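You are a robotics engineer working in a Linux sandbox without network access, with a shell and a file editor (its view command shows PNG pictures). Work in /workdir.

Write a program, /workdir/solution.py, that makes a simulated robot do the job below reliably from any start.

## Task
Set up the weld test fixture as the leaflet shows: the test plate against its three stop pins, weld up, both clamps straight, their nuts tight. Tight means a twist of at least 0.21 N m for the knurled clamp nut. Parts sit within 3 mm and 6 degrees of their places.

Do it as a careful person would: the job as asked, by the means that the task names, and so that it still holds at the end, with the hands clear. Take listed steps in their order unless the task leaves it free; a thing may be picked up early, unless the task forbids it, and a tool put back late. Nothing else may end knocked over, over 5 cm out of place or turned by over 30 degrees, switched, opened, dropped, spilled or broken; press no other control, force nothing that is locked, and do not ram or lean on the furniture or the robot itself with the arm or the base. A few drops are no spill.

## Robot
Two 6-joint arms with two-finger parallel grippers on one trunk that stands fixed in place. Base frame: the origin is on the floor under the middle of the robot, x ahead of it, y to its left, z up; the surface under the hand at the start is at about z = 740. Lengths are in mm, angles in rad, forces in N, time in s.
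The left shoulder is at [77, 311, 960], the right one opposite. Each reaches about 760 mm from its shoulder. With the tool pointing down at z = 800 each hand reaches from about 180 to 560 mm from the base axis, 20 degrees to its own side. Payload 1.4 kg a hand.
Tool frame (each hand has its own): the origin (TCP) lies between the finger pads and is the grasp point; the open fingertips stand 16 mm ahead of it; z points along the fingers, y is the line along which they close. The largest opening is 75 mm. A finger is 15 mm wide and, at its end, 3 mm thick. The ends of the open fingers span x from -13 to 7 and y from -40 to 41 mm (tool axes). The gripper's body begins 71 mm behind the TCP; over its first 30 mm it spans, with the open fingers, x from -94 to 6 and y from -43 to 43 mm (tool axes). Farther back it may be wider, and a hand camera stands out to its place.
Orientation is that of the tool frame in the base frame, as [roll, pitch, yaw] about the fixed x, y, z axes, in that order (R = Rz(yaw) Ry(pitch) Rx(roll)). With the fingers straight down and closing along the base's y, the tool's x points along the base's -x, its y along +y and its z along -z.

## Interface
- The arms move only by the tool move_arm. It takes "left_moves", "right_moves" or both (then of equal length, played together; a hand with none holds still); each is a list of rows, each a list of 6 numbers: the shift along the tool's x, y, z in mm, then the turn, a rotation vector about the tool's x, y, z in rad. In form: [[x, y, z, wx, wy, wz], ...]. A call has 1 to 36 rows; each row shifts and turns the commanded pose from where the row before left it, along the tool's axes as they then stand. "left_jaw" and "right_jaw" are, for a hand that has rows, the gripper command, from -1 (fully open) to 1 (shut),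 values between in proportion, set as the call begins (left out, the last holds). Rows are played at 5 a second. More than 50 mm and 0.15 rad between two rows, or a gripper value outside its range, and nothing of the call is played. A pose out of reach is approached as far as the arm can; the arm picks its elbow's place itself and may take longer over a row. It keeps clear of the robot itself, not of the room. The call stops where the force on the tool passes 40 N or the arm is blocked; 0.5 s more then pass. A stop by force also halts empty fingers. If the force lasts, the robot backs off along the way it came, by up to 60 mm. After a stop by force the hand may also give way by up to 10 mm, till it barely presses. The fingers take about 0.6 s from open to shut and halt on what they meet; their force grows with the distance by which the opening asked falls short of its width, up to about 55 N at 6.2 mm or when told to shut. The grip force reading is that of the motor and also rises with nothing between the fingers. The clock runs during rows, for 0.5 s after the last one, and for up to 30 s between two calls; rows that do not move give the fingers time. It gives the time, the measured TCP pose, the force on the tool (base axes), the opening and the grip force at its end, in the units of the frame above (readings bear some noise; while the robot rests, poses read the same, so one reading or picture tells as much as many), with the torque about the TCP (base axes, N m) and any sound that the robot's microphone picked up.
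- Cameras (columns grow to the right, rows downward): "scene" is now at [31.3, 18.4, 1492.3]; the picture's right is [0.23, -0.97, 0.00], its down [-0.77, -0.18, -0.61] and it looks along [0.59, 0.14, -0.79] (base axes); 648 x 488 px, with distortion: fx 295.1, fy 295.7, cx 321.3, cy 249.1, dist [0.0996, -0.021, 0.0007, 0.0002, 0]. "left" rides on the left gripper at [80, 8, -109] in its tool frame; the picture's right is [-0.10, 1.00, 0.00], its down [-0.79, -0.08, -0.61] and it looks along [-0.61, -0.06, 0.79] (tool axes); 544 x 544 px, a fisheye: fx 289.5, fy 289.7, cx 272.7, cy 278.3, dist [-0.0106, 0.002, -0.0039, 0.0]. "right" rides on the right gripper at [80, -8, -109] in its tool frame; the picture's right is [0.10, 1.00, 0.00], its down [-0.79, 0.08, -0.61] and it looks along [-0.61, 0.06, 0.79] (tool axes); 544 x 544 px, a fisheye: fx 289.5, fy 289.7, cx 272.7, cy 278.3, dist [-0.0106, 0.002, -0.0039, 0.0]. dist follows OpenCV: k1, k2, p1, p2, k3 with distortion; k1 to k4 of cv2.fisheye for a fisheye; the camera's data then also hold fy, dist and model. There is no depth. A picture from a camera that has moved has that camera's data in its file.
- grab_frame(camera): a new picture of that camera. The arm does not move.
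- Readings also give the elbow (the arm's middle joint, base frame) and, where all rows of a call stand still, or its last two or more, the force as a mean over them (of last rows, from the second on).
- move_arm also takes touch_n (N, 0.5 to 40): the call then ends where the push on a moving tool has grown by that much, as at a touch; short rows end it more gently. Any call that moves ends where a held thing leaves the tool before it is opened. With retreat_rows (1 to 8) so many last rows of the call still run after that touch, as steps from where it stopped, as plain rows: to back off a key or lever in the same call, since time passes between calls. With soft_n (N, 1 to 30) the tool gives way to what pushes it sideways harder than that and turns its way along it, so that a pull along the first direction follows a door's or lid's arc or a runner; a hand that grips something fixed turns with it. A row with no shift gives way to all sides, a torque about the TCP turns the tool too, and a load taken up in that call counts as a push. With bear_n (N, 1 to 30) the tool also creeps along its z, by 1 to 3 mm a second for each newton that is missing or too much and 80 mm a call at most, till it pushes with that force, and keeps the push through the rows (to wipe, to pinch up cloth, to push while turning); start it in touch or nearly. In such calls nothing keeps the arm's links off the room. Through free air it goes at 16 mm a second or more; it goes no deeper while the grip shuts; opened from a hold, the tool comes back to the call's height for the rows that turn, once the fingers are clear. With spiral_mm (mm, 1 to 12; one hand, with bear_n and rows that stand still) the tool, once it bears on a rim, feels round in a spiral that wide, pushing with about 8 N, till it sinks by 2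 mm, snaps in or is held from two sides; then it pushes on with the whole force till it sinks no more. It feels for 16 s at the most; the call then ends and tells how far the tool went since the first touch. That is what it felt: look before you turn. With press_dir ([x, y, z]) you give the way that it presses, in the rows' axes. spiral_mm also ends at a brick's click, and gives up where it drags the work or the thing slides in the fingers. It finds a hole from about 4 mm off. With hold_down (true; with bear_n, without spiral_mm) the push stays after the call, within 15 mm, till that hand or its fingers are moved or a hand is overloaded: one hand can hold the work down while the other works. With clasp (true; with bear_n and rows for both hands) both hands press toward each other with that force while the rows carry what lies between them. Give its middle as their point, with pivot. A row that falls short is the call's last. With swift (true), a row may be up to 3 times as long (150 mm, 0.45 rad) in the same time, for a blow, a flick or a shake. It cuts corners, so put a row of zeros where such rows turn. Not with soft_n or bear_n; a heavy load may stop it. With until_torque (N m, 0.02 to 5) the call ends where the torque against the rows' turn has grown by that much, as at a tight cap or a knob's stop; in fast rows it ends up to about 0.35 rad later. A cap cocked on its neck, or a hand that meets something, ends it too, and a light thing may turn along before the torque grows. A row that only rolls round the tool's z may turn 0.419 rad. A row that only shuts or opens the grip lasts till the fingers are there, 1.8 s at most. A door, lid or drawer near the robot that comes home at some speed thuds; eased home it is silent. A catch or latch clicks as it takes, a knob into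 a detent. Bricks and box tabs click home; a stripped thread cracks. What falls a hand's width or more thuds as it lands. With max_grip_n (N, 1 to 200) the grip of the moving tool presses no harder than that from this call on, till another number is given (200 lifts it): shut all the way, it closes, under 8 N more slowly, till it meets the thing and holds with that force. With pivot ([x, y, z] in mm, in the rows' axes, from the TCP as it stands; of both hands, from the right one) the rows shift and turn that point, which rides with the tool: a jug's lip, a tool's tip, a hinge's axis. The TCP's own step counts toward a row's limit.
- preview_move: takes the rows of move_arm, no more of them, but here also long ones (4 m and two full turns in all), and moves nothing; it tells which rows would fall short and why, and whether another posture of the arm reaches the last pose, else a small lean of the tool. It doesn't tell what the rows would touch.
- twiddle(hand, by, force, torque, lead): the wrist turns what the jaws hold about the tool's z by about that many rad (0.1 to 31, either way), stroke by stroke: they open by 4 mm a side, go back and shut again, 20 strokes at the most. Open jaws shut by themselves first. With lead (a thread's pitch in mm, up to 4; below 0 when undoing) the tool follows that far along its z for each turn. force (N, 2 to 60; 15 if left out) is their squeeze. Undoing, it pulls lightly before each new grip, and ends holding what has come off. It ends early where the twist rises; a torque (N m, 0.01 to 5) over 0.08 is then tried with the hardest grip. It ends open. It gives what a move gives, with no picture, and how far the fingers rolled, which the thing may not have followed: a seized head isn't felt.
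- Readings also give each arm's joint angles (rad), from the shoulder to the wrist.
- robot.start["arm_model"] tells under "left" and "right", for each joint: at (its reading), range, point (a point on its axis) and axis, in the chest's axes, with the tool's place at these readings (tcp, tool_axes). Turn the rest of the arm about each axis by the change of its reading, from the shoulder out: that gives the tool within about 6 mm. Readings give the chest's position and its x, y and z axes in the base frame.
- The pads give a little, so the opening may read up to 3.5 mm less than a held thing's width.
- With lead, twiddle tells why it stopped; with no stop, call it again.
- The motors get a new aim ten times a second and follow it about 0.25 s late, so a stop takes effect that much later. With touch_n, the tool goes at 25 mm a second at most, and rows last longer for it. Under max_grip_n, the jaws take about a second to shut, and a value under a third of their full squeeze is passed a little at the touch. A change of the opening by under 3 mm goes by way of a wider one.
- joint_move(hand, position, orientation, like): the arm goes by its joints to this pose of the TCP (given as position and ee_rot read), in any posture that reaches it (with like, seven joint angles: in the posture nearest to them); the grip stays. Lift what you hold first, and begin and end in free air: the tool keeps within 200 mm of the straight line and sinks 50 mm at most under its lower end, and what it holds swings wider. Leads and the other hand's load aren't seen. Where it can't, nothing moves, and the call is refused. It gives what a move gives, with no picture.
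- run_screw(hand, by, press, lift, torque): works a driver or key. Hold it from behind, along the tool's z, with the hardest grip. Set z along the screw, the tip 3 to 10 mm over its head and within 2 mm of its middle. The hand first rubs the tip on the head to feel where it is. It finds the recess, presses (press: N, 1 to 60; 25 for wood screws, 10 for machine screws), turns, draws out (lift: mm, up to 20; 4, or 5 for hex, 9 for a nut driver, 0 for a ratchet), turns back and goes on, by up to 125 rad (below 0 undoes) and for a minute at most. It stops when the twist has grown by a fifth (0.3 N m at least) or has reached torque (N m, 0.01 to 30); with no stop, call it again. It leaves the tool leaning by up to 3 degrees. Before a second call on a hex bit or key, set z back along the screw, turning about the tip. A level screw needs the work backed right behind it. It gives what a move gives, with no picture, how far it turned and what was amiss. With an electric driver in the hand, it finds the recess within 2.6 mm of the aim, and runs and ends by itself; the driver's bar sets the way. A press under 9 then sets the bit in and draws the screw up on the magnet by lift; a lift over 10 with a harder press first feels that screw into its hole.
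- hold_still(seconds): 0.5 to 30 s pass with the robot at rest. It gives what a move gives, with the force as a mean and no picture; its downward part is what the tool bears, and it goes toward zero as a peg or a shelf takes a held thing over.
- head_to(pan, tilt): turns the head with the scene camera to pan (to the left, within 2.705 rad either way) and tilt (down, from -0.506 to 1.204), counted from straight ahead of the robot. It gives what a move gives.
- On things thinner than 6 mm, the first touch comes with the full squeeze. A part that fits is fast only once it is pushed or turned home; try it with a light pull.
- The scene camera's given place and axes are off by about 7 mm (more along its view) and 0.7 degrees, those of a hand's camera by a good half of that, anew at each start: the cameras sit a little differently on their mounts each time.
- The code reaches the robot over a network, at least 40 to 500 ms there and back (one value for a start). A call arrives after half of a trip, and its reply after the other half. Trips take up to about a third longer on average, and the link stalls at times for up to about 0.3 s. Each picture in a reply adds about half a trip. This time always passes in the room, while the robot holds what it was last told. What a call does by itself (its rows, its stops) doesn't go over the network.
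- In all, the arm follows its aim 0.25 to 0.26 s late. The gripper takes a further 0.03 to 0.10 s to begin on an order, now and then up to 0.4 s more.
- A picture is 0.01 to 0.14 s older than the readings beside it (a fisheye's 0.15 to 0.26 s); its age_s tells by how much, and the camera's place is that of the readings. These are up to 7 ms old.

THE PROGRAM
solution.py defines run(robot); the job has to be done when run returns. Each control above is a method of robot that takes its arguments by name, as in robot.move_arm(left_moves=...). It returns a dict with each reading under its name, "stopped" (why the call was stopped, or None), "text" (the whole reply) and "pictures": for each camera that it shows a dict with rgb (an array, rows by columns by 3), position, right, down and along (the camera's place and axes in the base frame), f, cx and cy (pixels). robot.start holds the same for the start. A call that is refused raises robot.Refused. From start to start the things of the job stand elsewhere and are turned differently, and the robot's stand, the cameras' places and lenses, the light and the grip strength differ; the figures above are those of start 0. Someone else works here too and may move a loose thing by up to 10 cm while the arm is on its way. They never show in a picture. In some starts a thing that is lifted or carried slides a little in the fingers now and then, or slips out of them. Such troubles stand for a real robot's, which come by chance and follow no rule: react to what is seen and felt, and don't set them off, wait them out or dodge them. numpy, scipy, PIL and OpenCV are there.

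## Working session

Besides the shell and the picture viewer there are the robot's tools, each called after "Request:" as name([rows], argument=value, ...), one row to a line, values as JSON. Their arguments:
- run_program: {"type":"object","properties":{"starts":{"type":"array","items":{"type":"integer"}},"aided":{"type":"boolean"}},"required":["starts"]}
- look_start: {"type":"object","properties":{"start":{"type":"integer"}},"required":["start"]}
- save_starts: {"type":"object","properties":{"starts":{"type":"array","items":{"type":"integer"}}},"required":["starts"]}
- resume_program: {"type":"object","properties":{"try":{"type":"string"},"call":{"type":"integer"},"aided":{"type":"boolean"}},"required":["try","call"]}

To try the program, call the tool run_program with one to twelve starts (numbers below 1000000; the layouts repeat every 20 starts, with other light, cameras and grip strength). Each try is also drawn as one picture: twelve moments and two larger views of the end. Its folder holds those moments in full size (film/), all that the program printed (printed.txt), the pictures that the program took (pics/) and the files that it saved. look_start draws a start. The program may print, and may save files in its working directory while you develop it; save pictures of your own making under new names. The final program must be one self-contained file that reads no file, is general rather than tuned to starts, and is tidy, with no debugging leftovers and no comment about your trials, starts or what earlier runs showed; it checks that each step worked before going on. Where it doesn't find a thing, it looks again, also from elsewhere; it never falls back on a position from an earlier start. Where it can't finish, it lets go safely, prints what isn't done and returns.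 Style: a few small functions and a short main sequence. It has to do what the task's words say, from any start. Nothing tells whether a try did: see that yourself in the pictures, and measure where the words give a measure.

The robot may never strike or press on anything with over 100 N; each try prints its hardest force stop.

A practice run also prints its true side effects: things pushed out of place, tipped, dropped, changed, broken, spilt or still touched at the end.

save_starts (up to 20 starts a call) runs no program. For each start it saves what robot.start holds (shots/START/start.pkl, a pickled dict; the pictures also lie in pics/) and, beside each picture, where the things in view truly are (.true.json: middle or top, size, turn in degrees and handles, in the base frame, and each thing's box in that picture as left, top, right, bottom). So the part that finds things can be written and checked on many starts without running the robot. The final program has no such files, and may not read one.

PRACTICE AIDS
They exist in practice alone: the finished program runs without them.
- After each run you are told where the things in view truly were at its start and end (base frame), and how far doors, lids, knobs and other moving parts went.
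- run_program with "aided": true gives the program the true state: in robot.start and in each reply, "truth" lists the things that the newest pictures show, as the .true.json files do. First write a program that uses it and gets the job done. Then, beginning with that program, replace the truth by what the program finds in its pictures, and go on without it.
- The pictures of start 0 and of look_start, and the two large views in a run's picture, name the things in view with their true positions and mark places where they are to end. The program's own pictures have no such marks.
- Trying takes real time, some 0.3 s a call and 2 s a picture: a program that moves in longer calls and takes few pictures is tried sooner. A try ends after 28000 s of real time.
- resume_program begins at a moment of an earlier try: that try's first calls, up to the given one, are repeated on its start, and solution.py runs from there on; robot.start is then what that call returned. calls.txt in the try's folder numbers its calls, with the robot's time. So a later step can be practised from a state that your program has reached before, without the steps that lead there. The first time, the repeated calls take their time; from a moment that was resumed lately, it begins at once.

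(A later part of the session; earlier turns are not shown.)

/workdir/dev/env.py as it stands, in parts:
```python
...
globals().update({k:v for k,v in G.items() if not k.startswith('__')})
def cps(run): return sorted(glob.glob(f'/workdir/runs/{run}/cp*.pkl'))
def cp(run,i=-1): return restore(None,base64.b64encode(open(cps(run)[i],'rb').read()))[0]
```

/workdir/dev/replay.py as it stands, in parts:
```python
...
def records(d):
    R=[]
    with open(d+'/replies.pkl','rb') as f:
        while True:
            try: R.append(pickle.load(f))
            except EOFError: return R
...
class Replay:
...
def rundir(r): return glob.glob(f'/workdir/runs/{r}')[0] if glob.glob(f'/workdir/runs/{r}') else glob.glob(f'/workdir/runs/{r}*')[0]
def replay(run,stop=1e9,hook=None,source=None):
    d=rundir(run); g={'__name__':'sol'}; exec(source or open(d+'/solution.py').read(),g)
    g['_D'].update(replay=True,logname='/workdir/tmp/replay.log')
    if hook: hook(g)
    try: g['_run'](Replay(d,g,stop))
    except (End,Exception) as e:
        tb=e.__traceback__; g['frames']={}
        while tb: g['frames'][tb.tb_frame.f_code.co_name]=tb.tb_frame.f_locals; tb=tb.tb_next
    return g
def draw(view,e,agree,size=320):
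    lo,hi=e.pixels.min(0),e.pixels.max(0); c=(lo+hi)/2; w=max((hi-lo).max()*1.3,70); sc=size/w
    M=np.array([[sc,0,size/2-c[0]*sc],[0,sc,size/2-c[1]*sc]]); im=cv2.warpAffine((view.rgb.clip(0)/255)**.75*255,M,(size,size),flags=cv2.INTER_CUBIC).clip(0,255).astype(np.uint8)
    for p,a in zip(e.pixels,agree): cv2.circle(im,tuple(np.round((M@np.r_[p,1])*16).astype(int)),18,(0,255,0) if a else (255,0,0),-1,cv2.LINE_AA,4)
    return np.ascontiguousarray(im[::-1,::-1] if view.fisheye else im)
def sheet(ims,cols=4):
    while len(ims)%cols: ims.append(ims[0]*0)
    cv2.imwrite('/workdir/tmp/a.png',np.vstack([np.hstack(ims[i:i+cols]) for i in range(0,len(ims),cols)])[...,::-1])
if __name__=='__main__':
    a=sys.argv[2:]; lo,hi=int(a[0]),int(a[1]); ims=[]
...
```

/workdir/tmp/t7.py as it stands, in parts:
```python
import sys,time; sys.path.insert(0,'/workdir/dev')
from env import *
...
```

```bash
cd /workdir && cat > tmp/rr.py <<'E'
import sys; sys.path.insert(0,'dev')
from replay import *
np.set_printoptions(suppress=True,precision=2,linewidth=220)
R=records(rundir(sys.argv[1])); side=sys.argv[4]
for i in range(int(sys.argv[2]),int(sys.argv[3])+1):
    n,k,r=R[i]
    if side+'_position' in r: print(i,n,{a:(len(v) if isinstance(v,list) else v) for a,v in k.items()},r[side+'_position'],r[side+'_ft_force'],r[side+'_ft_torque'],r[side+'_grip_width'],r[side+'_joint angles'])
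    if r.get('stopped'): print('   ',r['text'][:600]); print(np.array(k[side+'_moves']))
E
python3 tmp/rr.py 020_start79 279 304 left; python3 tmp/rr.py 020_start67 915 920 right;  rm -f tmp/a.png; python3 dev/pics.py 020_start79:282 020_start79:296 020_start79:299 020_start67:911 020_start67:914 020_start67:989; grep leaflet runs/020_start79/log.txt
```

```text
279 move_arm {'left_moves': 2, 'left_jaw': -0.8110148106138999} [610.7, 156.5, 830.2] [-0.6, -1.0, -2.6] [-0.01, -0.04, 0.02] 68.2 [0.145, 0.796, 0.0, 1.55, -0.016, 1.07, -0.478]
280 move_arm {'left_moves': 15} [694.6, 280.4, 833.4] [-10.8, -2.4, 0.5] [0.05, -0.06, 0.02] 68.2 [-0.103, 1.279, 0.0, 0.555, 0.686, 0.852, -0.831]
281 hold_still {'seconds': 0.5} [695.5, 280.7, 835.1] [-11.4, -1.9, 1.0] [0.03, -0.06, 0.02] 68.2 [-0.103, 1.279, 0.0, 0.55, 0.686, 0.852, -0.831]
283 move_arm {'left_moves': 7} [718.3, 271.5, 804.8] [5.8, 0.4, -2.8] [0.07, 0.22, 0.08] 68.2 [-0.115, 1.417, 0.0, 0.48, 0.513, 0.714, -0.88]
    time: 453.0
left_position: [718.3, 271.5, 804.8]
left_ee_rot: [2.831, 1.033, 1.852]
left_ft_force: [5.8, 0.4, -2.8]
left_ft_torque: [0.07, 0.22, 0.08]
left_grip_width: 68.2
left_grasp_force: 0.0
left_joint angles: [-0.115, 1.417, 0.0, 0.48, 0.513, 0.714, -0.88]
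left_elbow: [338.9, 332.1, 1000.0]
right_position: [547.9, 77.0, 897.9]
right_ee_rot: [-3.061, 0.965, -2.034]
right_ft_force: [-0.2, -0.6, 0.8]
right_ft_torque: [0.0, 0.01, 0.0]
right_grip_width: 74.5
right_grasp_force: 0.1
right_joint angles: [0.586, 0.806, 0.0, 1.285, 0.127, 1.227, -0.305]
right_elbow: [235.2, -182.8, 1143.0]
left joi
[[21.36 -2.62 12.81  0.    0.    0.  ]
 [20.4   0.53 13.45  0.    0.    0.  ]
 [-1.65  2.65  2.04  0.   -0.    0.  ]
 [-1.64  2.65  2.04  0.   -0.    0.  ]
 [-0.46  1.27  0.59 -0.   -0.    0.  ]
 [-0.46  1.27  0.59 -0.   -0.    0.  ]
 [ 0.    0.    0.    0.    0.    0.  ]]
284 move_arm {'left_moves': 3, 'max_grip_n': 200, 'left_jaw': -1.0} [719.9, 271.9, 807.8] [8.9, 1.0, -2.0] [-0.01, 0.08, -0.03] 74.9 [-0.115, 1.417, 0.0, 0.473, 0.508, 0.71, -0.88]
285 move_arm {'left_moves': 5} [714.6, 270.0, 810.6] [6.1, 0.8, -2.9] [0.0, 0.12, -0.02] 74.9 [-0.113, 1.401, 0.0, 0.478, 0.546, 0.71, -0.88]
    time: 455.7
left_position: [714.6, 270.0, 810.6]
left_ee_rot: [2.868, 1.033, 1.88]
left_ft_force: [6.1, 0.8, -2.9]
left_ft_torque: [0.0, 0.12, -0.02]
left_grip_width: 74.9
left_grasp_force: 0.0
left_joint angles: [-0.113, 1.401, 0.0, 0.478, 0.546, 0.71, -0.88]
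left_elbow: [337.8, 331.8, 1004.1]
right_position: [547.9, 76.6, 897.7]
right_ee_rot: [-3.062, 0.965, -2.035]
right_ft_force: [1.9, 1.3, -0.1]
right_ft_torque: [-0.01, 0.0, -0.02]
right_grip_width: 74.5
right_grasp_force: 0.1
right_joint angles: [0.586, 0.806, 0.0, 1.285, 0.127, 1.225, -0.305]
right_elbow: [235.0, -184.0, 1143.1]
left jo
[[-6.7   1.26 -3.36 -0.   -0.    0.  ]
 [-6.7   1.27 -3.35 -0.   -0.    0.  ]
 [-6.71  1.29 -3.34 -0.   -0.    0.  ]
 [-6.71  1.3  -3.33 -0.   -0.    0.  ]
 [-6.72  1.31 -3.31 -0.   -0.    0.  ]]
286 move_arm {'left_moves': 35} [260.6, 475.3, 985.5] [1.0, 0.9, 0.5] [0.02, -0.04, 0.01] 74.9 [-0.613, 0.037, 0.0, 1.759, 1.267, 1.588, -0.606]
287 move_arm {'right_moves': 36} [260.6, 475.3, 985.5] [0.0, -0.2, 0.0] [0.0, 0.0, -0.03] 74.9 [-0.613, 0.037, 0.0, 1.759, 1.267, 1.588, -0.606]
288 move_arm {'right_moves': 7} [260.6, 475.3, 985.5] [0.0, 0.1, 0.8] [0.0, -0.02, -0.04] 74.9 [-0.613, 0.037, 0.0, 1.759, 1.267, 1.588, -0.606]
289 head_to {'pan': 0, 'tilt': 0.95} [260.6, 475.3, 985.5] [0.6, 0.8, 0.1] [-0.04, -0.05, -0.01] 74.9 [-0.613, 0.037, 0.0, 1.759, 1.267, 1.588, -0.606]
291 move_arm {'left_moves': 25} [643.1, 274.4, 883.8] [-3.2, 1.0, 1.5] [0.02, 0.03, 0.0] 74.9 [0.059, 0.649, 0.0, 1.848, -0.564, 1.632, 0.037]
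292 hold_still {'seconds': 0.5} [643.1, 274.4, 883.8] [-4.2, 0.0, 1.4] [0.01, 0.04, -0.04] 74.9 [0.059, 0.649, 0.0, 1.848, -0.564, 1.632, 0.037]
294 move_arm {'left_moves': 13} [698.1, 283.5, 832.3] [-8.0, -1.3, -1.7] [0.03, -0.04, 0.01] 74.9 [-0.101, 1.21, 0.0, 0.714, 0.531, 0.899, -0.721]
295 hold_still {'seconds': 0.5} [698.2, 283.5, 832.5] [-7.1, -1.4, -1.0] [0.01, 0.01, 0.05] 74.9 [-0.101, 1.21, 0.0, 0.714, 0.531, 0.899, -0.721]
297 move_arm {'left_moves': 4} [701.1, 282.0, 786.9] [8.9, -0.3, -0.9] [0.03, 0.17, 0.03] 74.9 [-0.098, 1.295, 0.0, 0.723, 0.436, 0.897, -0.724]
298 hold_still {'seconds': 0.5} [700.6, 281.4, 786.3] [2.1, 0.0, 0.2] [-0.03, 0.04, 0.0] 74.9 [-0.098, 1.297, 0.0, 0.724, 0.438, 0.899, -0.724]
300 move_arm {'left_moves': 4} [701.1, 280.2, 773.6] [-8.2, -0.5, 2.0] [0.01, 0.01, 0.0] 74.9 [-0.096, 1.316, 0.0, 0.737, 0.401, 0.899, -0.724]
301 move_arm {'left_moves': 2} [700.6, 279.5, 769.0] [2.2, 0.4, 1.1] [-0.04, 0.02, 0.0] 74.9 [-0.094, 1.323, 0.0, 0.738, 0.391, 0.899, -0.724]
302 move_arm {'left_moves': 3, 'left_jaw': 1.0} [700.7, 279.6, 768.5] [8.4, 0.8, 0.5] [0.1, 0.2, 0.0] 49.3 [-0.094, 1.323, 0.0, 0.745, 0.384, 0.897, -0.724]
303 move_arm {'left_moves': 8} [690.9, 282.8, 784.0] [6.0, 1.0, -7.0] [0.03, -0.04, -0.01] 49.3 [-0.096, 1.281, 0.0, 0.735, 0.49, 0.922, -0.726]
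304 move_arm {'left_moves': 31} [384.2, 4.5, 782.0] [-2.5, 1.6, -0.4] [-0.09, -0.07, -0.01] 49.3 [0.737, 0.545, 0.0, 2.358, -0.688, 1.569, 0.01]
915 move_arm {'right_moves': 11} [616.5, -353.6, 829.5] [-6.2, 2.8, 1.7] [-0.03, -0.03, -0.01] 74.5 [-0.34, 1.391, 0.0, 0.414, 1.292, 0.405, -1.625]
916 move_arm {'right_moves': 3} [614.4, -352.9, 822.8] [7.7, -4.3, -3.0] [0.02, 0.04, 0.0] 74.5 [-0.34, 1.393, 0.0, 0.436, 1.281, 0.405, -1.625]
917 move_arm {'right_moves': 6} [616.2, -354.0, 825.0] [2.4, -1.1, -0.1] [-0.01, 0.03, -0.03] 74.5 [-0.342, 1.4, 0.0, 0.414, 1.288, 0.405, -1.627]
918 move_arm {'right_moves': 3, 'right_jaw': 1.0} [620.5, -355.3, 823.4] [-4.0, 0.8, -0.4] [-0.24, 0.03, -0.1] 2.3 [-0.346, 1.419, 0.0, 0.393, 1.278, 0.382, -1.655]
    time: 2210.0
left_position: [521.1, 27.4, 927.7]
left_ee_rot: [3.07, 0.955, 1.805]
left_ft_force: [1.4, -0.1, 0.7]
left_mean force: [-2.66, 0.97, -0.23]
left_ft_torque: [0.0, 0.01, -0.01]
left_grip_width: 75.1
left_grasp_force: 0.0
left_joint angles: [0.377, 0.574, 0.0, 1.508, 0.319, 0.894, -0.651]
left_elbow: [211.9, 240.1, 1182.1]
right_position: [620.5, -355.3, 823.4]
right_ee_rot: [-2.808, 1.166, -1.578]
right_ft_force: [-4.0, 0.8, -0.4]
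right_mean force: [-3.53, 2.1, 0.68]
right_ft_torque: [-0.24, 0.03, -0.1]
right_grip_width: 2.3
right_grasp_force: 57.0
right_joint angles: [-0.346, 1.419
[[0. 0. 0. 0. 0. 0.]
 [0. 0. 0. 0. 0. 0.]
 [0. 0. 0. 0. 0. 0.]]
919 move_arm {'right_moves': 14} [611.5, -354.8, 823.0] [8.3, -2.8, -0.5] [-0.1, -0.01, -0.12] 2.3 [-0.349, 1.295, 0.0, 0.642, 1.155, 0.386, -1.665]
920 move_arm {'right_moves': 8} [610.3, -353.2, 848.9] [5.0, -3.6, -1.5] [-0.01, -0.02, 0.02] 2.3 [-0.346, 1.264, 0.0, 0.597, 1.234, 0.4, -1.653]
2   leaflet [ 142.6 -101.2  -22.     0.     0.     3. ]
```

View /workdir/tmp/a.png

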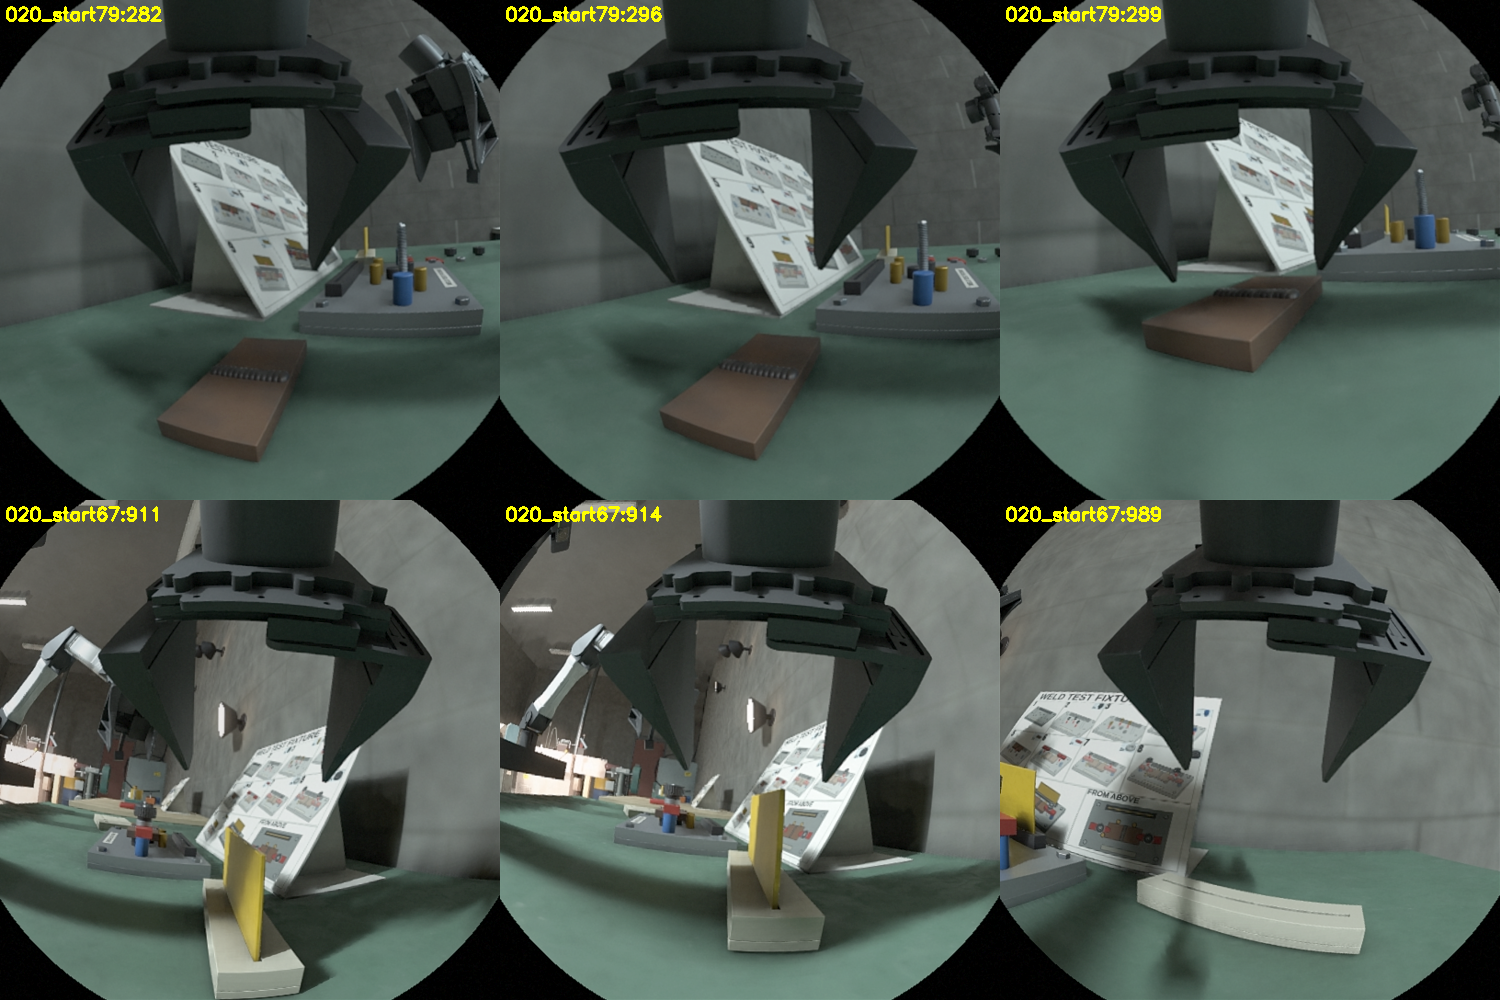

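```bash
cd /workdir && ./lg 020_start67 950 995 "presence|short|CHECKP|refit shield"; echo; ./lg 020_start76 540 550 "zzz"; echo; ./lg 020_start78 703 722 "zzz"; ./lg 020_start78 815 826 zzz; for s in 78 65 76 60 79 69 61 63 64 66 67; do grep -E "RESULT shield" runs/020_start$s/log.txt; done; ls runs/020_start67/ runs/020_start67/film
```

```text
951   uprighted [ 2.5  1.2  1.2  0.4 -0.4  0.2] [-8.7 -0.4  0.7]
953   look left 0.54/62 [-0.  -0.1 -0.  -0.  -0.  -0. ]
954   look right False [0. 0. 0. 0. 0. 0.]
954   ends [-75.3  -1.4  -1.3  74.7  -1.7  -1.6] [ 1.6 -0.3 -1.4 -0.1 -1.7 -0.1]
954   straddle 1.9239958010189337 [637 -57 825] h85 t68
955   look left 0.51/58 [-0. -0. -0. -0. -0. -0.]
956   look right False [0. 0. 0. 0. 0. 0.]
956   ends [-75.1  -1.8  -3.5  74.9  -2.   -3.2] [ 1.9 -0.  -3.3  0.2 -2.1 -0.1]
959   look left 0.51/59 [ 0. -0. -0. -0. -0. -0.]
960   look right 0.51/48 [-1.3  0.6  0.6 -0.   0.   0.1]
960   ends [-75.1   0.6  -1.1  74.9  -0.3  -0.9] [-0.1 -0.1 -1.   0.1 -0.5 -0.4]
964   look left 0.52/60 [ 0. -0. -0. -0. -0. -0.]
965   look right 0.56/55 [-1.8 -0.7 -1.1  0.   0.1  0. ]
965   ends [-75.1  -0.9  -3.2  74.9  -1.2  -2.8] [ 1.1 -0.  -3.   0.3 -5.5 -0.1]
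966   travel right [635.6 -68.  859.9] top 871 merit 3.7
969   look right 0.50/50 [ 0.  -0.2 -0.4 -0.  -0.   0. ]
975   look left 0.54/62 [ 0. -0. -0. -0. -0. -0.]
976   look right 0.51/48 [ 0.4  1.1  0.7 -0.  -0.  -0. ]
976   ends [-75.2   0.8  -0.9  74.8  -0.2  -0.7] [-0.3 -0.2 -0.8  0.1 -1.2 -0.4]
979   look left 0.53/61 [ 0. -0. -0. -0. -0. -0.]
980   look right 0.51/43 [-0.3  0.6  0.3 -0.   0.   0. ]
980   ends [-75.1  -0.3  -1.1  74.9  -0.3  -1. ] [ 0.3 -0.1 -1.   0.   0.3 -0. ]
984   look left 0.53/61 [ 0. -0. -0. -0.  0. -0.]
985   look right 0.51/50 [-1.8 -0.2 -0.5 -0.   0.1  0.1]
985   ends [-74.6   0.8  -4.7  75.4   2.   -3.9] [-1.4  0.4 -4.3  0.4 -1.3  0.4]
985   RESULT shield [-1.4  0.4 -4.3  0.4 -1.3  0.4]
986   travel right [ 580.2 -278.9  865.4] top 880 merit 3.6
989   look right False [0. 0. 0. 0. 0. 0.]
989   refit stand 0.78/65 [-2.8 -0.6  0.   0.   0.   0.2] [ 638.  -279.5  762.7]
989   refit stand 0.65/54 [-13.8   3.7   0.    0.    0.   -1.3] [ 637.  -279.2  762.7]
989   STAND [-12.8   3.4   0.    0.    0.   -0.5]
989   travel right [ 260. -460.  990.] top 990 merit 10.0
990   travel left [260. 460. 990.] top 990 merit 10.0

541   look right 0.83/48 [ 0.5  0.1  0.2 -0.  -0.   0. ]
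541   refit clamp 0.81/73 [ 0.  -0.1  0.  -0.  -0.   0. ] [ 553.6 -214.   738.9]
543   at grasp [ 0.8  0.7  1.3  0.1 -0.3 -0.1] [ 1.3 -0.6  3.3]
544   closed [ 0.8  0.7  1.5  0.1 -0.3  0. ] [-0.7  0.   3. ] 21.4
545   travel right [575.3 -66.  857.6] top 880 merit 4.0
546   watch 40 81
547   travel left [484.6  37.2 949.4] top 949 merit -16.0
547 TROUBLE no free way for the left arm ['do_step', 'set_clamp', 'mate', 'hover', 'watch', 'travel']
549   travel right [398.3   3.  774.9] top 880 merit 4.0
549   travel left [260. 460. 990.] top 990 merit 4.0

703   look right 0.69/139 [ 0. -0.  0. -0. -0. -0.]
703   refit plate 0.70/155 [-0.2 -0.   0.  -0.   0.   1.5] [567.7   3.6 776. ]
703   after plate [ 1.  -0.7 -0.  -0.   0.  -1.1]
704   look left 0.76/190 [ 0.  0.  0. -0. -0. -0.]
705   look right 0.69/140 [ 0. -0. -0.  0. -0. -0.]
705   refit clamp 0.81/82 [ 0.1  0.1 -0.   0.   0.   0.1] [567.9  82.1 788. ]
705   after clamp [ 1.1 -0.2  0.  -0.   0.   0.6]
705   RESULT nut [ 0.1 -0.1 -0.5  0.  -0.   0. ]
705 CHECKPOINT nut
705 STEP nut [  0. -78.  46.]
705   freedom -42.5
705   shield plan 2.8 turn -13 [ 599 -298  806] h73 t51
705   travel right [ 596.5 -305.8  883.7] top 920 merit 10.0
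708   look right 0.81/75 [-0.6  2.1  1.   0.1  0.1  0.2]
708   refit stand 0.54/48 [-1.7  0.7 -0.2  0.  -0.   0.5] [ 618.  -242.9  761.8]
708   refit shield 0.97/35 [ 2.6 -1.   0.1 -0.2 -2.  -0.2] [ 620.5 -243.9  747.8]
708   travel right [ 597.7 -306.3  844.5] top 885 merit 4.0
711   look right 0.80/60 [-0.2  0.6  0.2 -0.1  0.   0.1]
711   refit stand 0.60/50 [-0.1  0.1  0.3  0.  -0.  -0.1] [ 617.8 -242.8  762. ]
711   refit shield 0.90/28 [ 0.3 -0.1  0.   0.  -0.3 -0. ] [ 620.7 -244.   748.1]
713   at grasp [-0.6 -0.2  0.7 -0.1  0.1  0. ] [-0.5 -0.5  1.5]
714   closed [ 4.9 -0.9  0.6 -0.3 -1.8  0.3] [ 5.1 -1.3  0.8] 2.4
717   DRAG [-120.   15.    0.] [-117.2   14.5] [ 5.3 -1.5  0.2]
719   freedom 5.0
719   plan nut right take 0.1 on 0.1 direct 0.2 from [ 686 -240  751] h5 t39 to [567 -74 828] h18 t39 True
720   travel right [ 681.1 -240.   830. ] top 880 merit 5.2
815   look left 0.66/151 [ 0.  0.  0. -0. -0. -0.]
816   look right 0.71/173 [ 0.  0.  0. -0.  0.  0.]
816   refit plate 0.70/139 [-0.8 -0.   0.   0.   0.   0.5] [567.2   3.3 776. ]
816   after plate [ 0.5 -1.   0.  -0.   0.  -1.4]
817   look left 0.67/153 [ 0. -0.  0. -0. -0.  0.]
818   look right 0.73/178 [ 0.  0. -0.  0.  0.  0.]
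818   refit clamp 0.90/86 [-0.6  0.   0.  -0.   0.   0.4] [567.2 -73.7 788. ]
818   after clamp [ 0.7  0.  -0.   0.   0.  -1.2]
818   RESULT nut [ 0.2 -0.2 -0.6 -0.  -0.  -0. ]
818 CHECKPOINT nut
818 STEP shield [70.6  0.   0. ]
818   shield plan 5.9 turn -5 [ 484 -283  806] h69 t60
819   travel right [ 480.2 -292.5  882.3] top 882 merit 4.8
822   look right 0.80/62 [-0.1  0.2  0.   0.   0.   0. ]
822   refit stand 0.55/44 [ 0.6 -1.6  0.4 -0.   0.  -0.3] [ 506.4 -231.4  762.4]
822   refit shield 0.39/12 [-0.5  0.2 -0.  -1.1 -2.7  0.3] [ 506.  -231.2  748.4]
822 TROUBLE the shield is not where it was ['do_step', 'set_shield', 'take_shield', 'grip_shield', 'grip']
822   travel left [260. 460. 990.] top 990 merit 10.0
823   travel right [ 260. -460.  990.] top 990 merit 10.0
826   presence [('shield', '0.48'), ('rack', '0.94')]
826   travel right [ 504.9 -231.4  869.3] top 990 merit 10.0
903   RESULT shield [ 0.3 -0.6 -0.7 -0.3  0.  -0.1]
1080   RESULT shield [ 0.3  2.7 -0.9  1.   1.4 -0.5]
960   RESULT shield [ 0.9 -0.2 -2.3  0.2 -0.5 -0. ]
967   RESULT shield [ 0.2 -0.7 -0.7 -0.  -0.1 -0.2]
943   RESULT shield [-1.   0.8 -0.6 -0.   0.3 -0.2]
985   RESULT shield [ 0.1 -1.  -1.3 -1.   0.5 -0.3]
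941   RESULT shield [ 0.2 -0.4 -0.7 -0.1  0.1 -0.2]
893   RESULT shield [ 1.8  0.9 -2.4 -0.   0.5 -0.7]
869   RESULT shield [-0.4  0.4 -1.8  1.2 -0.1 -0.3]
904   RESULT shield [ 0.5 -0.2 -0.4 -0.2 -0.2  0. ]
985   RESULT shield [-1.4  0.4 -4.3  0.4 -1.3  0.4]
runs/020_start67/:
calls.txt
cp0057.pkl
cp0084.pkl
cp0110.pkl
cp0138.pkl
cp0166.pkl
cp0192.pkl
cp0219.pkl
cp0248.pkl
cp0276.pkl
cp0437.pkl
cp0514.pkl
cp0606.pkl
cp0636.pkl
cp0671.pkl
cp0791.pkl
cp0907.pkl
cp0985.pkl
film
film.png
log.txt
pics
printed.txt
replies.pkl
solution.py

runs/020_start67/film:
00_0s.png
01_71s.png
02_111s.png
03_243s.png
04_485s.png
05_680s.png
06_921s.png
07_983s.png
08_1352s.png
09_1861s.png
10_2066s.png
11_2342s.png
```

View /workdir/runs/020_start67/film.png

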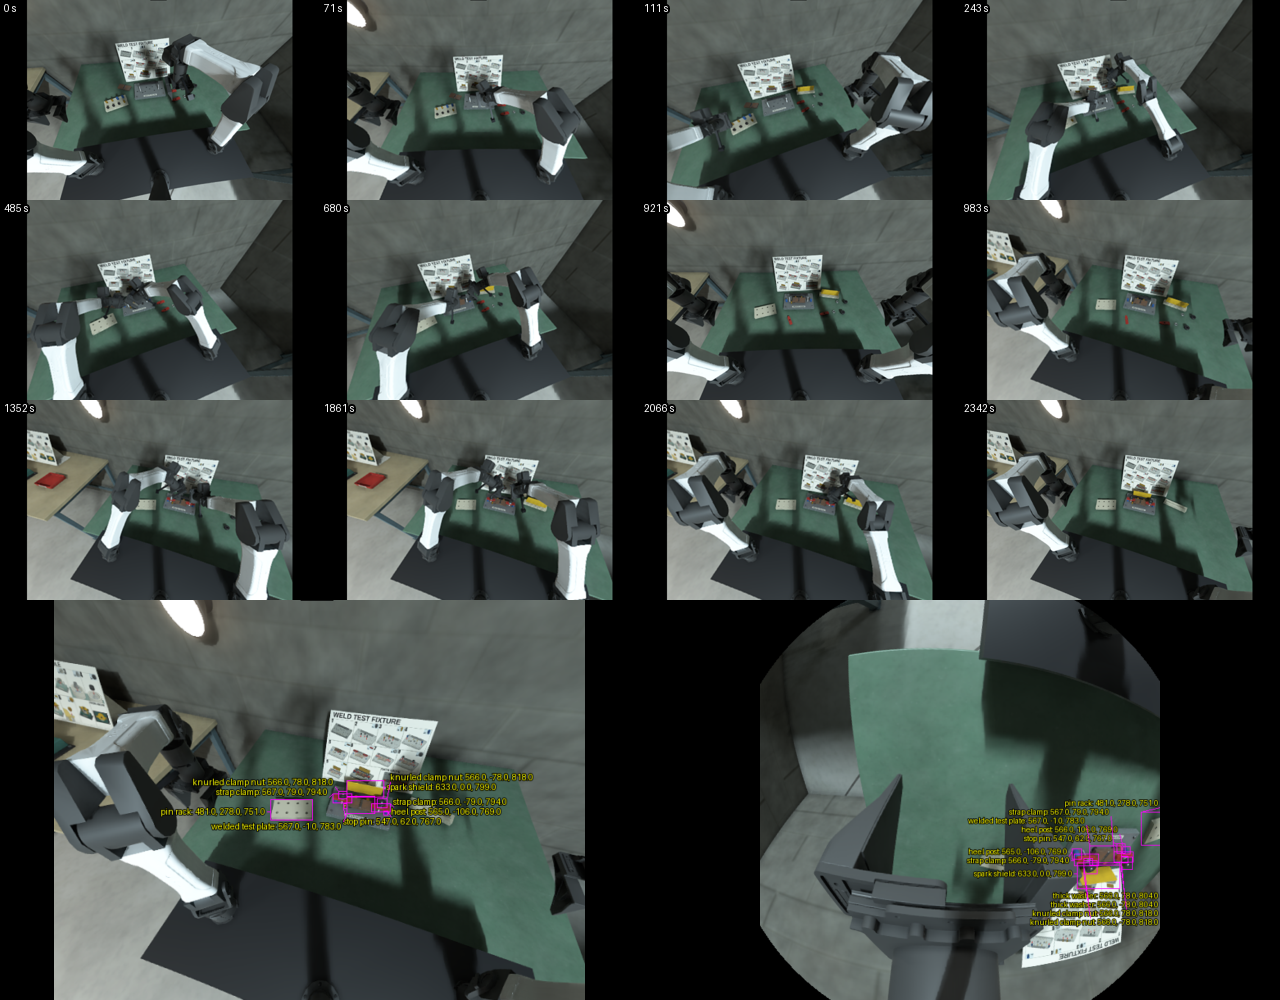

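```bash
cd /workdir && export OMP_NUM_THREADS=1 OPENBLAS_NUM_THREADS=1; python3 tmp/rr.py 020_start67 949 984 right; ./lg 020_start67 964 965 zzz;  ./lg 020_start67 985 985 zzz; cat > dev/rp2.py <<'E'
"""rp2.py RUN from to [cam|all]: like replay.py but starts at the latest checkpoint before 'from'"""
import sys; sys.path.insert(0,'/workdir/dev')
from replay import *
import base64
def replay_from(run,lo,stop,hook=None,source=None):
    d=rundir(run); g={'__name__':'sol'}; exec(source or open(d+'/solution.py').read(),g)
    g['_D'].update(replay=True,logname='/workdir/tmp/replay.log')
    c=max(int(f[-8:-4]) for f in glob.glob(d+'/cp*.pkl') if int(f[-8:-4])<lo)
    r=Replay(d,g,stop)
    while g['_D']['n']<c:
        r.i+=1; rep=r.R[r.i][2]; g['_D']['n']+=1+rep.get('extra',0)
        for cam in rep['pictures']: r.pics.remove(next(p for p in r.pics if p.endswith(cam+'.png')))
    g['RESUME']=base64.b64encode(open(d+'/cp%04d.pkl'%c,'rb').read())
    if hook: hook(g)
    try: g['_run'](r)
    except (End,Exception) as e:
        if not isinstance(e,End): import traceback; traceback.print_exc()
        tb=e.__traceback__; g['frames']={}
        while tb: g['frames'][tb.tb_frame.f_code.co_name]=tb.tb_frame.f_locals; tb=tb.tb_next
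    return g
if __name__=='__main__':
    a=sys.argv[2:]; lo,hi=int(a[0]),int(a[1]); ims=[]
    def hook(g):
        def fitted(fit,views,bodies,cam):
            if g['_D']['n']>=lo and (cam==('cam' in a) or 'all' in a) and hasattr(fit,'sets'):
                k=0
                for e in fit.sets:
                    if len(e.pixels): im=draw(e.view,e,fit.agree[k:k+len(e.pixels)]); cv2.putText(im,'%d %.2f'%(g['_D']['n'],fit.share),(5,20),0,.6,(255,255,0),2); ims.append(im)
                    k+=len(e.pixels)
        g['fitted']=fitted
    replay_from(sys.argv[1],lo,hi,hook); sheet(ims[:16])
E
rm -f tmp/a.png; python3 dev/rp2.py 020_start67 984 985 all
```

```text
949 move_arm {'right_moves': 2} [623.7, -69.7, 846.5] [8.8, 1.1, -1.3] [-0.15, -0.01, -0.01] 2.3 [0.164, 1.161, 0.0, 0.892, 0.496, 0.422, -1.197]
950 move_arm {'right_moves': 3, 'right_jaw': 0.7818221929533113} [624.2, -69.2, 846.6] [8.6, 1.8, -0.8] [0.01, 0.07, 0.02] 8.7 [0.166, 1.155, 0.0, 0.904, 0.48, 0.426, -1.197]
951 move_arm {'right_moves': 12} [634.0, -71.1, 850.8] [-8.7, -0.4, 0.7] [0.01, -0.04, 0.01] 8.7 [0.159, 1.215, 0.0, 0.775, 0.506, 0.44, -0.965]
952 hold_still {'seconds': 0.5} [634.1, -71.1, 850.9] [-8.1, 0.0, 1.3] [0.01, -0.06, 0.04] 8.7 [0.159, 1.215, 0.0, 0.775, 0.506, 0.44, -0.967]
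957 move_arm {'right_moves': 6} [634.3, -68.9, 851.9] [-6.6, -0.3, 0.7] [0.01, -0.03, 0.03] 8.7 [0.162, 1.218, 0.0, 0.764, 0.506, 0.44, -0.958]
958 hold_still {'seconds': 0.5} [634.3, -68.9, 851.9] [-6.7, -1.3, 0.5] [0.0, 0.0, 0.03] 8.7 [0.162, 1.218, 0.0, 0.763, 0.506, 0.44, -0.958]
961 move_arm {'right_moves': 3, 'max_grip_n': 200, 'right_jaw': 0.248} [635.0, -68.2, 851.5] [-8.3, -0.2, 0.5] [0.02, -0.06, 0.0] 28.7 [0.164, 1.227, 0.0, 0.747, 0.515, 0.44, -0.958]
962 move_arm {'right_moves': 5} [637.7, -68.5, 885.8] [11.3, 0.6, -1.4] [-0.07, 0.03, -0.03] 28.7 [0.161, 1.21, 0.0, 0.651, 0.62, 0.436, -0.949]
963 hold_still {'seconds': 0.5} [637.4, -68.8, 885.3] [7.4, 0.4, -0.7] [-0.07, -0.02, -0.02] 28.7 [0.161, 1.21, 0.0, 0.653, 0.62, 0.436, -0.949]
966 move_arm {'right_moves': 2, 'right_jaw': 0.30182219295331136} [637.2, -68.9, 887.5] [-4.4, 0.5, -1.4] [0.03, -0.04, -0.01] 26.7 [0.161, 1.208, 0.0, 0.648, 0.625, 0.436, -0.949]
967 move_arm {'right_moves': 3} [633.4, -68.1, 873.0] [11.0, -0.1, -1.8] [0.02, 0.06, 0.01] 26.7 [0.164, 1.201, 0.0, 0.712, 0.583, 0.443, -0.953]
968 hold_still {'seconds': 0.5} [633.4, -68.1, 873.0] [9.8, 0.6, -2.2] [-0.03, 0.08, 0.02] 26.7 [0.164, 1.201, 0.0, 0.712, 0.583, 0.443, -0.953]
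970 move_arm {'right_moves': 7} [634.4, -67.6, 852.5] [-12.2, -1.2, 1.6] [0.02, 0.08, 0.02] 26.7 [0.166, 1.22, 0.0, 0.759, 0.506, 0.443, -0.953]
971 move_arm {'right_moves': 2} [631.9, -72.0, 848.2] [9.2, 0.4, -2.0] [0.01, 0.08, 0.01] 26.7 [0.159, 1.213, 0.0, 0.784, 0.51, 0.443, -0.965]
972 move_arm {'right_moves': 1} [634.0, -72.0, 851.7] [-5.9, 0.2, 0.0] [0.0, 0.04, -0.03] 26.7 [0.159, 1.211, 0.0, 0.773, 0.511, 0.443, -0.965]
973 move_arm {'right_moves': 3, 'right_jaw': 0.7818221929533113} [633.9, -71.6, 851.5] [2.1, 0.2, 1.2] [0.0, 0.03, 0.0] 7.2 [0.159, 1.213, 0.0, 0.773, 0.51, 0.443, -0.965]
974 hold_still {'seconds': 0.5} [633.9, -71.6, 851.4] [0.7, 0.5, 1.5] [-0.02, 0.0, 0.01] 7.2 [0.159, 1.213, 0.0, 0.773, 0.51, 0.443, -0.965]
977 move_arm {'right_moves': 3} [635.6, -72.2, 850.3] [-12.2, -0.9, 1.2] [0.01, -0.03, -0.03] 7.2 [0.157, 1.223, 0.0, 0.756, 0.515, 0.443, -0.967]
978 hold_still {'seconds': 0.5} [635.7, -72.2, 850.6] [-6.7, 0.7, -0.3] [0.02, -0.02, 0.01] 7.2 [0.157, 1.223, 0.0, 0.756, 0.515, 0.443, -0.967]
981 move_arm {'right_moves': 3, 'max_grip_n': 200, 'right_jaw': 0.28800000000000003} [635.3, -72.4, 850.4] [4.5, 0.6, -0.4] [-0.04, 0.03, 0.01] 26.4 [0.157, 1.22, 0.0, 0.763, 0.511, 0.443, -0.967]
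982 move_arm {'right_moves': 5} [637.2, -71.3, 887.1] [-6.1, 1.2, -0.9] [0.0, -0.04, 0.0] 26.4 [0.159, 1.199, 0.0, 0.66, 0.63, 0.443, -0.969]
983 hold_still {'seconds': 0.5} [637.2, -71.3, 886.9] [-4.3, -0.3, -1.3] [0.02, -0.02, 0.02] 26.4 [0.159, 1.199, 0.0, 0.66, 0.63, 0.443, -0.969]
964   look left 0.52/60 [ 0. -0. -0. -0. -0. -0.]
965   look right 0.56/55 [-1.8 -0.7 -1.1  0.   0.1  0. ]
965   refit shield 0.65/51 [ 1.1 -0.  -3.   0.2 -3.2 -0.1] [635.8   1.  759. ]
965   refit shield 0.54/37 [-0.8  0.2 -4.6  0.3 -3.5  0.1] [633.9   1.2 757.4]
965   refit shield 0.49/60 [-0.6 -0.2  0.3  0.  -2.6 -0.1] [634.1   0.8 775.3]
965   refit shield 0.32/41 [-0.5  0.1  0.1 -0.  -1.4 -0.1] [634.2   1.2 775.1]
965   refit shield 0.46/34 [ 0.1 -2.   2.6 -3.4 -3.3 -0.4] [634.7   2.  770.9]
965   refit shield 0.30/27 [-1.9 -1.7  1.3 -3.4 -2.1 -0. ] [632.8   2.3 769.6]
965   refit shield 0.45/34 [ 1.1  2.2  2.3  4.1 -2.7 -1.1] [635.9   0.2 770.6]
965   refit shield 0.33/25 [-1.8 -1.3 -2.8  0.7 -2.8 -0.1] [632.9  -3.3 765.5]
965   ends [-75.1  -0.9  -3.2  74.9  -1.2  -2.8] [ 1.1 -0.  -3.   0.3 -5.5 -0.1]
985   look right 0.51/50 [-1.8 -0.2 -0.5 -0.   0.1  0.1]
985   refit shield 0.55/39 [ 1.  -0.1 -3.2 -0.  -2.8 -0.7] [635.7   0.9 758.8]
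985   refit shield 0.57/39 [-1.4  0.4 -4.3  0.4 -3.5  0.4] [633.3   1.4 757.7]
985   refit shield 0.49/60 [-1.1  0.1  0.6  0.2 -2.6  0.1] [633.6   1.1 775.6]
985   refit shield 0.38/46 [-1.1  0.2  0.6  0.3 -3.5  0.2] [633.6   1.3 775.6]
985   refit shield 0.42/31 [-0.4 -2.   2.4 -3.6 -2.4 -0.4] [634.2   2.1 770.7]
985   refit shield 0.31/26 [-2.2 -1.2  2.3 -2.8 -3.7 -0.3] [632.4   2.8 770.6]
985   refit shield 0.29/29 [-0.   0.6  4.6  2.1 -2.8 -0.9] [634.8  -1.3 772.9]
985   refit shield 0.32/24 [-1.8 -1.1 -2.6  0.6 -2.9  0.5] [633.   -3.1 765.7]
985   ends [-74.6   0.8  -4.7  75.4   2.   -3.9] [-1.4  0.4 -4.3  0.4 -1.3  0.4]
985   RESULT shield [-1.4  0.4 -4.3  0.4 -1.3  0.4]
985 CHECKPOINT shield
```

View /workdir/tmp/a.png

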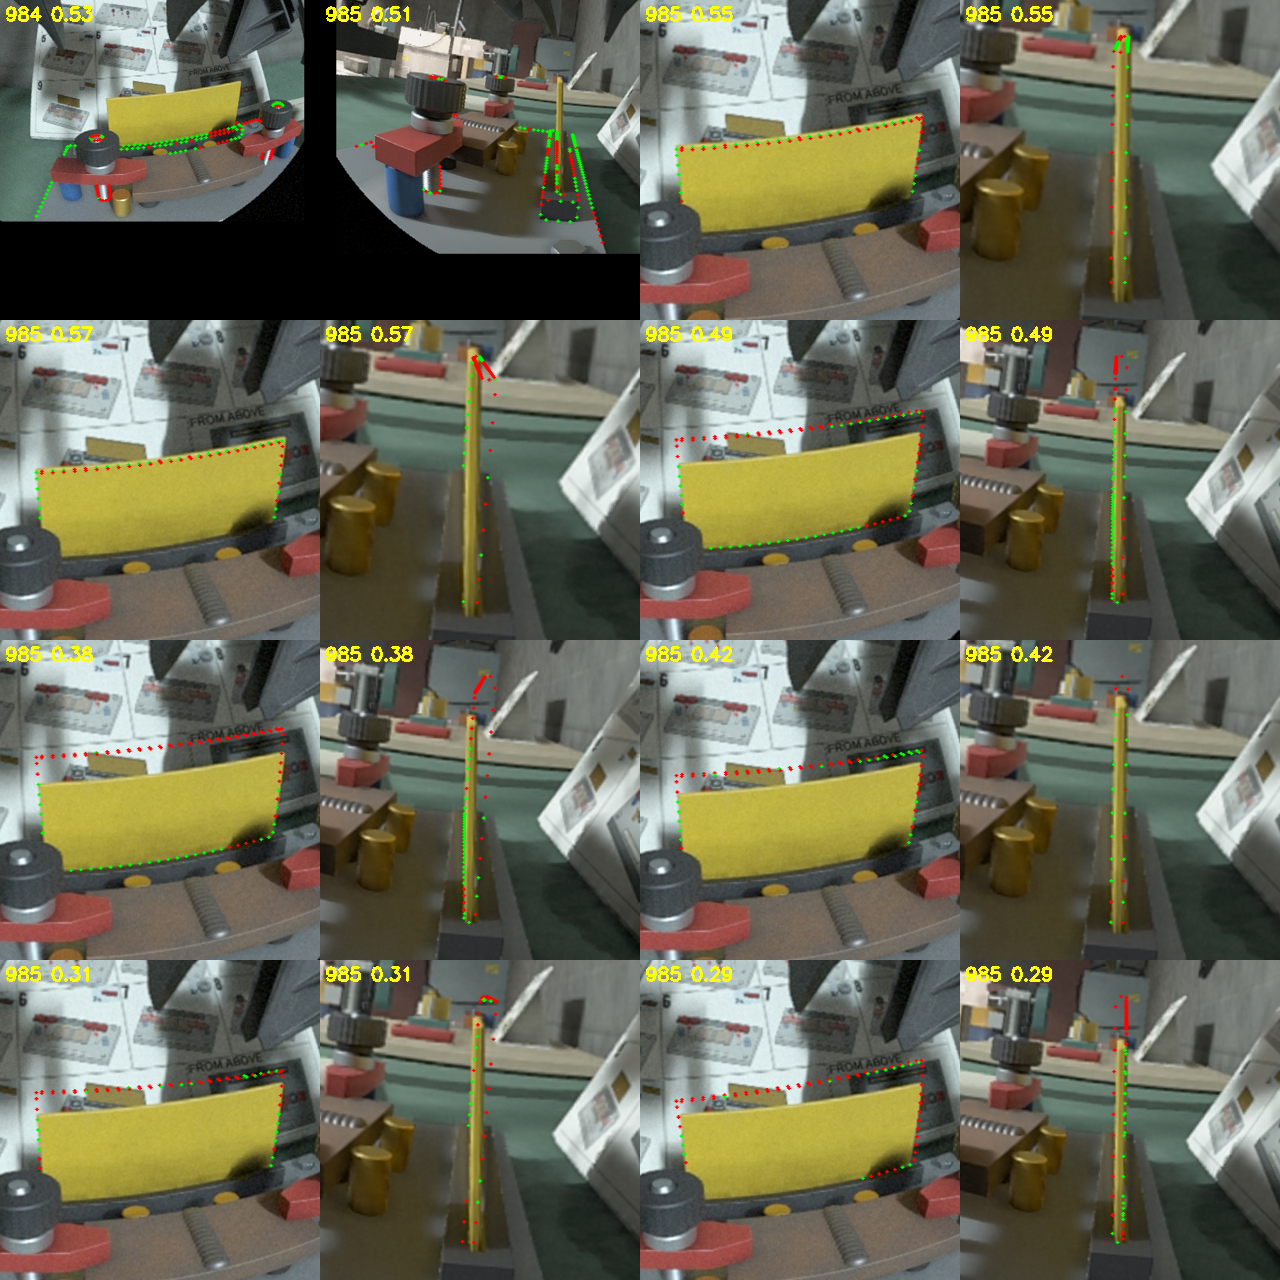

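```bash
cd /workdir && rm -f tmp/a.png; python3 dev/pics.py 020_start67:954:272:370:260 020_start67:960:272:370:260 020_start67:965:272:400:260 020_start67:976:272:370:260 020_start67:980:272:370:260 020_start67:985:272:400:260
```

```text
(no output)
```

View /workdir/tmp/a.png

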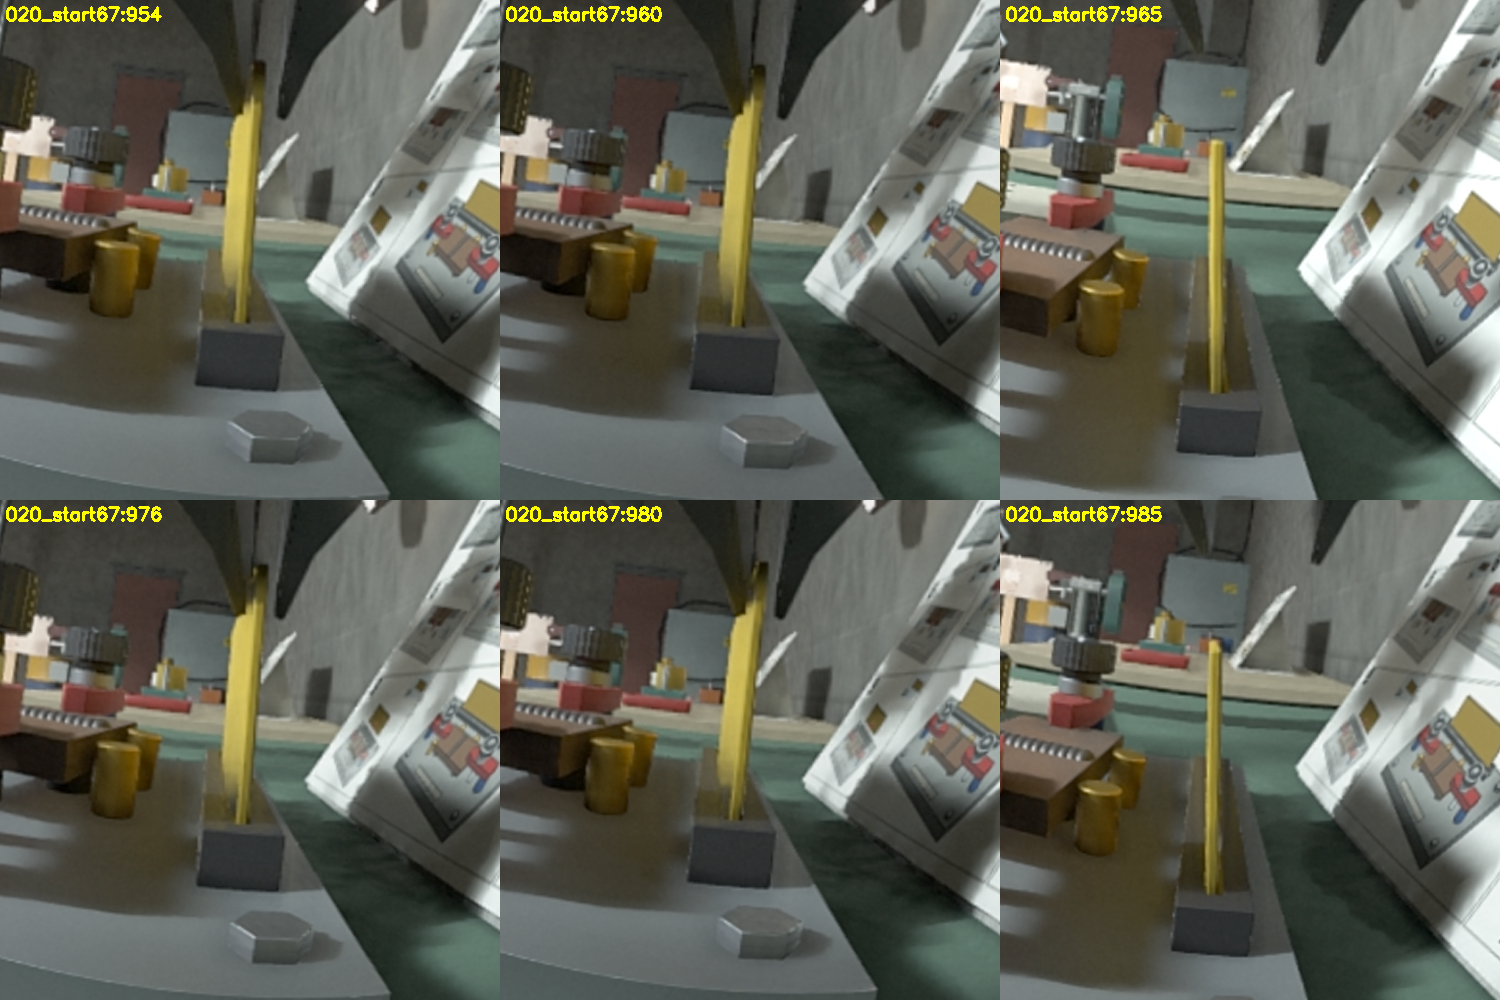

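```bash
cd /workdir && cat tmp/tlost.py | head -40; ls -la tmp/*.pkl tmp/*/ | head -40; df -h . | tail -1
```

```text
"""tlost.py RUN:kind:n1[:n2] ... : find in view n1, pin down with both"""
import sys,time; sys.path.insert(0,'dev')
from cases import *
g=source(); globals().update({k:v for k,v in g.items() if k[0]!='_'}); g['note']=lambda *a: print(*a)
ims=[]
for a in sys.argv[1:]:
    run,kind,*ns=a.split(':'); L=[load(g,run,int(n)) for n in ns]; cell=L[0][0]; views=[l[1] for l in L]
    b=make(kind); t0=time.time(); q,b.T=Evidence(views[0],cell.things).find(b,tumbles(b)); t1=time.time()
    if b.T is None: continue
    q2=pin_down(views[-2:],cell.things,b,tumbles(b)); print(a,'%.2f %.2f'%(q,q2),'%.0fs %.0fs'%(t1-t0,time.time()-t1))
    ims+=[overlay(g,v,b,text=a[4:]+' %.2f'%q2) for v in views[-2:]]
sheet(ims,6)
-rw-r--r-- 1 agent agent    826 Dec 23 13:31 tmp/ba.pkl
-rw-r--r-- 1 agent agent  11334 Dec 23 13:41 tmp/cal.pkl
-rw-r--r-- 1 agent agent  48309 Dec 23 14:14 tmp/looks_006_start0.pkl
-rw-r--r-- 1 agent agent  54839 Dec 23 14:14 tmp/looks_006_start2.pkl
-rw-r--r-- 1 agent agent  45048 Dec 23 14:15 tmp/looks_006_start9.pkl
-rw-r--r-- 1 agent agent 173735 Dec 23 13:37 tmp/poses.pkl

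tmp/cases/:
total 1272
drwxr-xr-x 2 agent agent   4096 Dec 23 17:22 .
drwxr-xr-x 4 agent agent   4096 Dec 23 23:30 ..
-rw-r--r-- 1 agent agent 139429 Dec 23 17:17 010_start1.pkl
-rw-r--r-- 1 agent agent 130252 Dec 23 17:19 010_start15.pkl
-rw-r--r-- 1 agent agent 267394 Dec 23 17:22 010_start19.pkl
-rw-r--r-- 1 agent agent 122752 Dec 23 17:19 010_start3.pkl
-rw-r--r-- 1 agent agent 284586 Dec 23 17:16 010_start4.pkl
-rw-r--r-- 1 agent agent  91876 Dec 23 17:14 010_start5.pkl
-rw-r--r-- 1 agent agent 245030 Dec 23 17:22 010_start7.pkl

tmp/fp/:
total 148
drwxr-xr-x 2 agent agent  4096 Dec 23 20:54 .
drwxr-xr-x 4 agent agent  4096 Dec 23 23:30 ..
-rw-r--r-- 1 agent agent 44762 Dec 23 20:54 010_start1washer5.png
-rw-r--r-- 1 agent agent 46639 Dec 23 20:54 011_start16washer5.png
-rw-r--r-- 1 agent agent 48205 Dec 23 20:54 011_start17washer390.png
/dev/vda        252G  6.5G   75G   8% /
```

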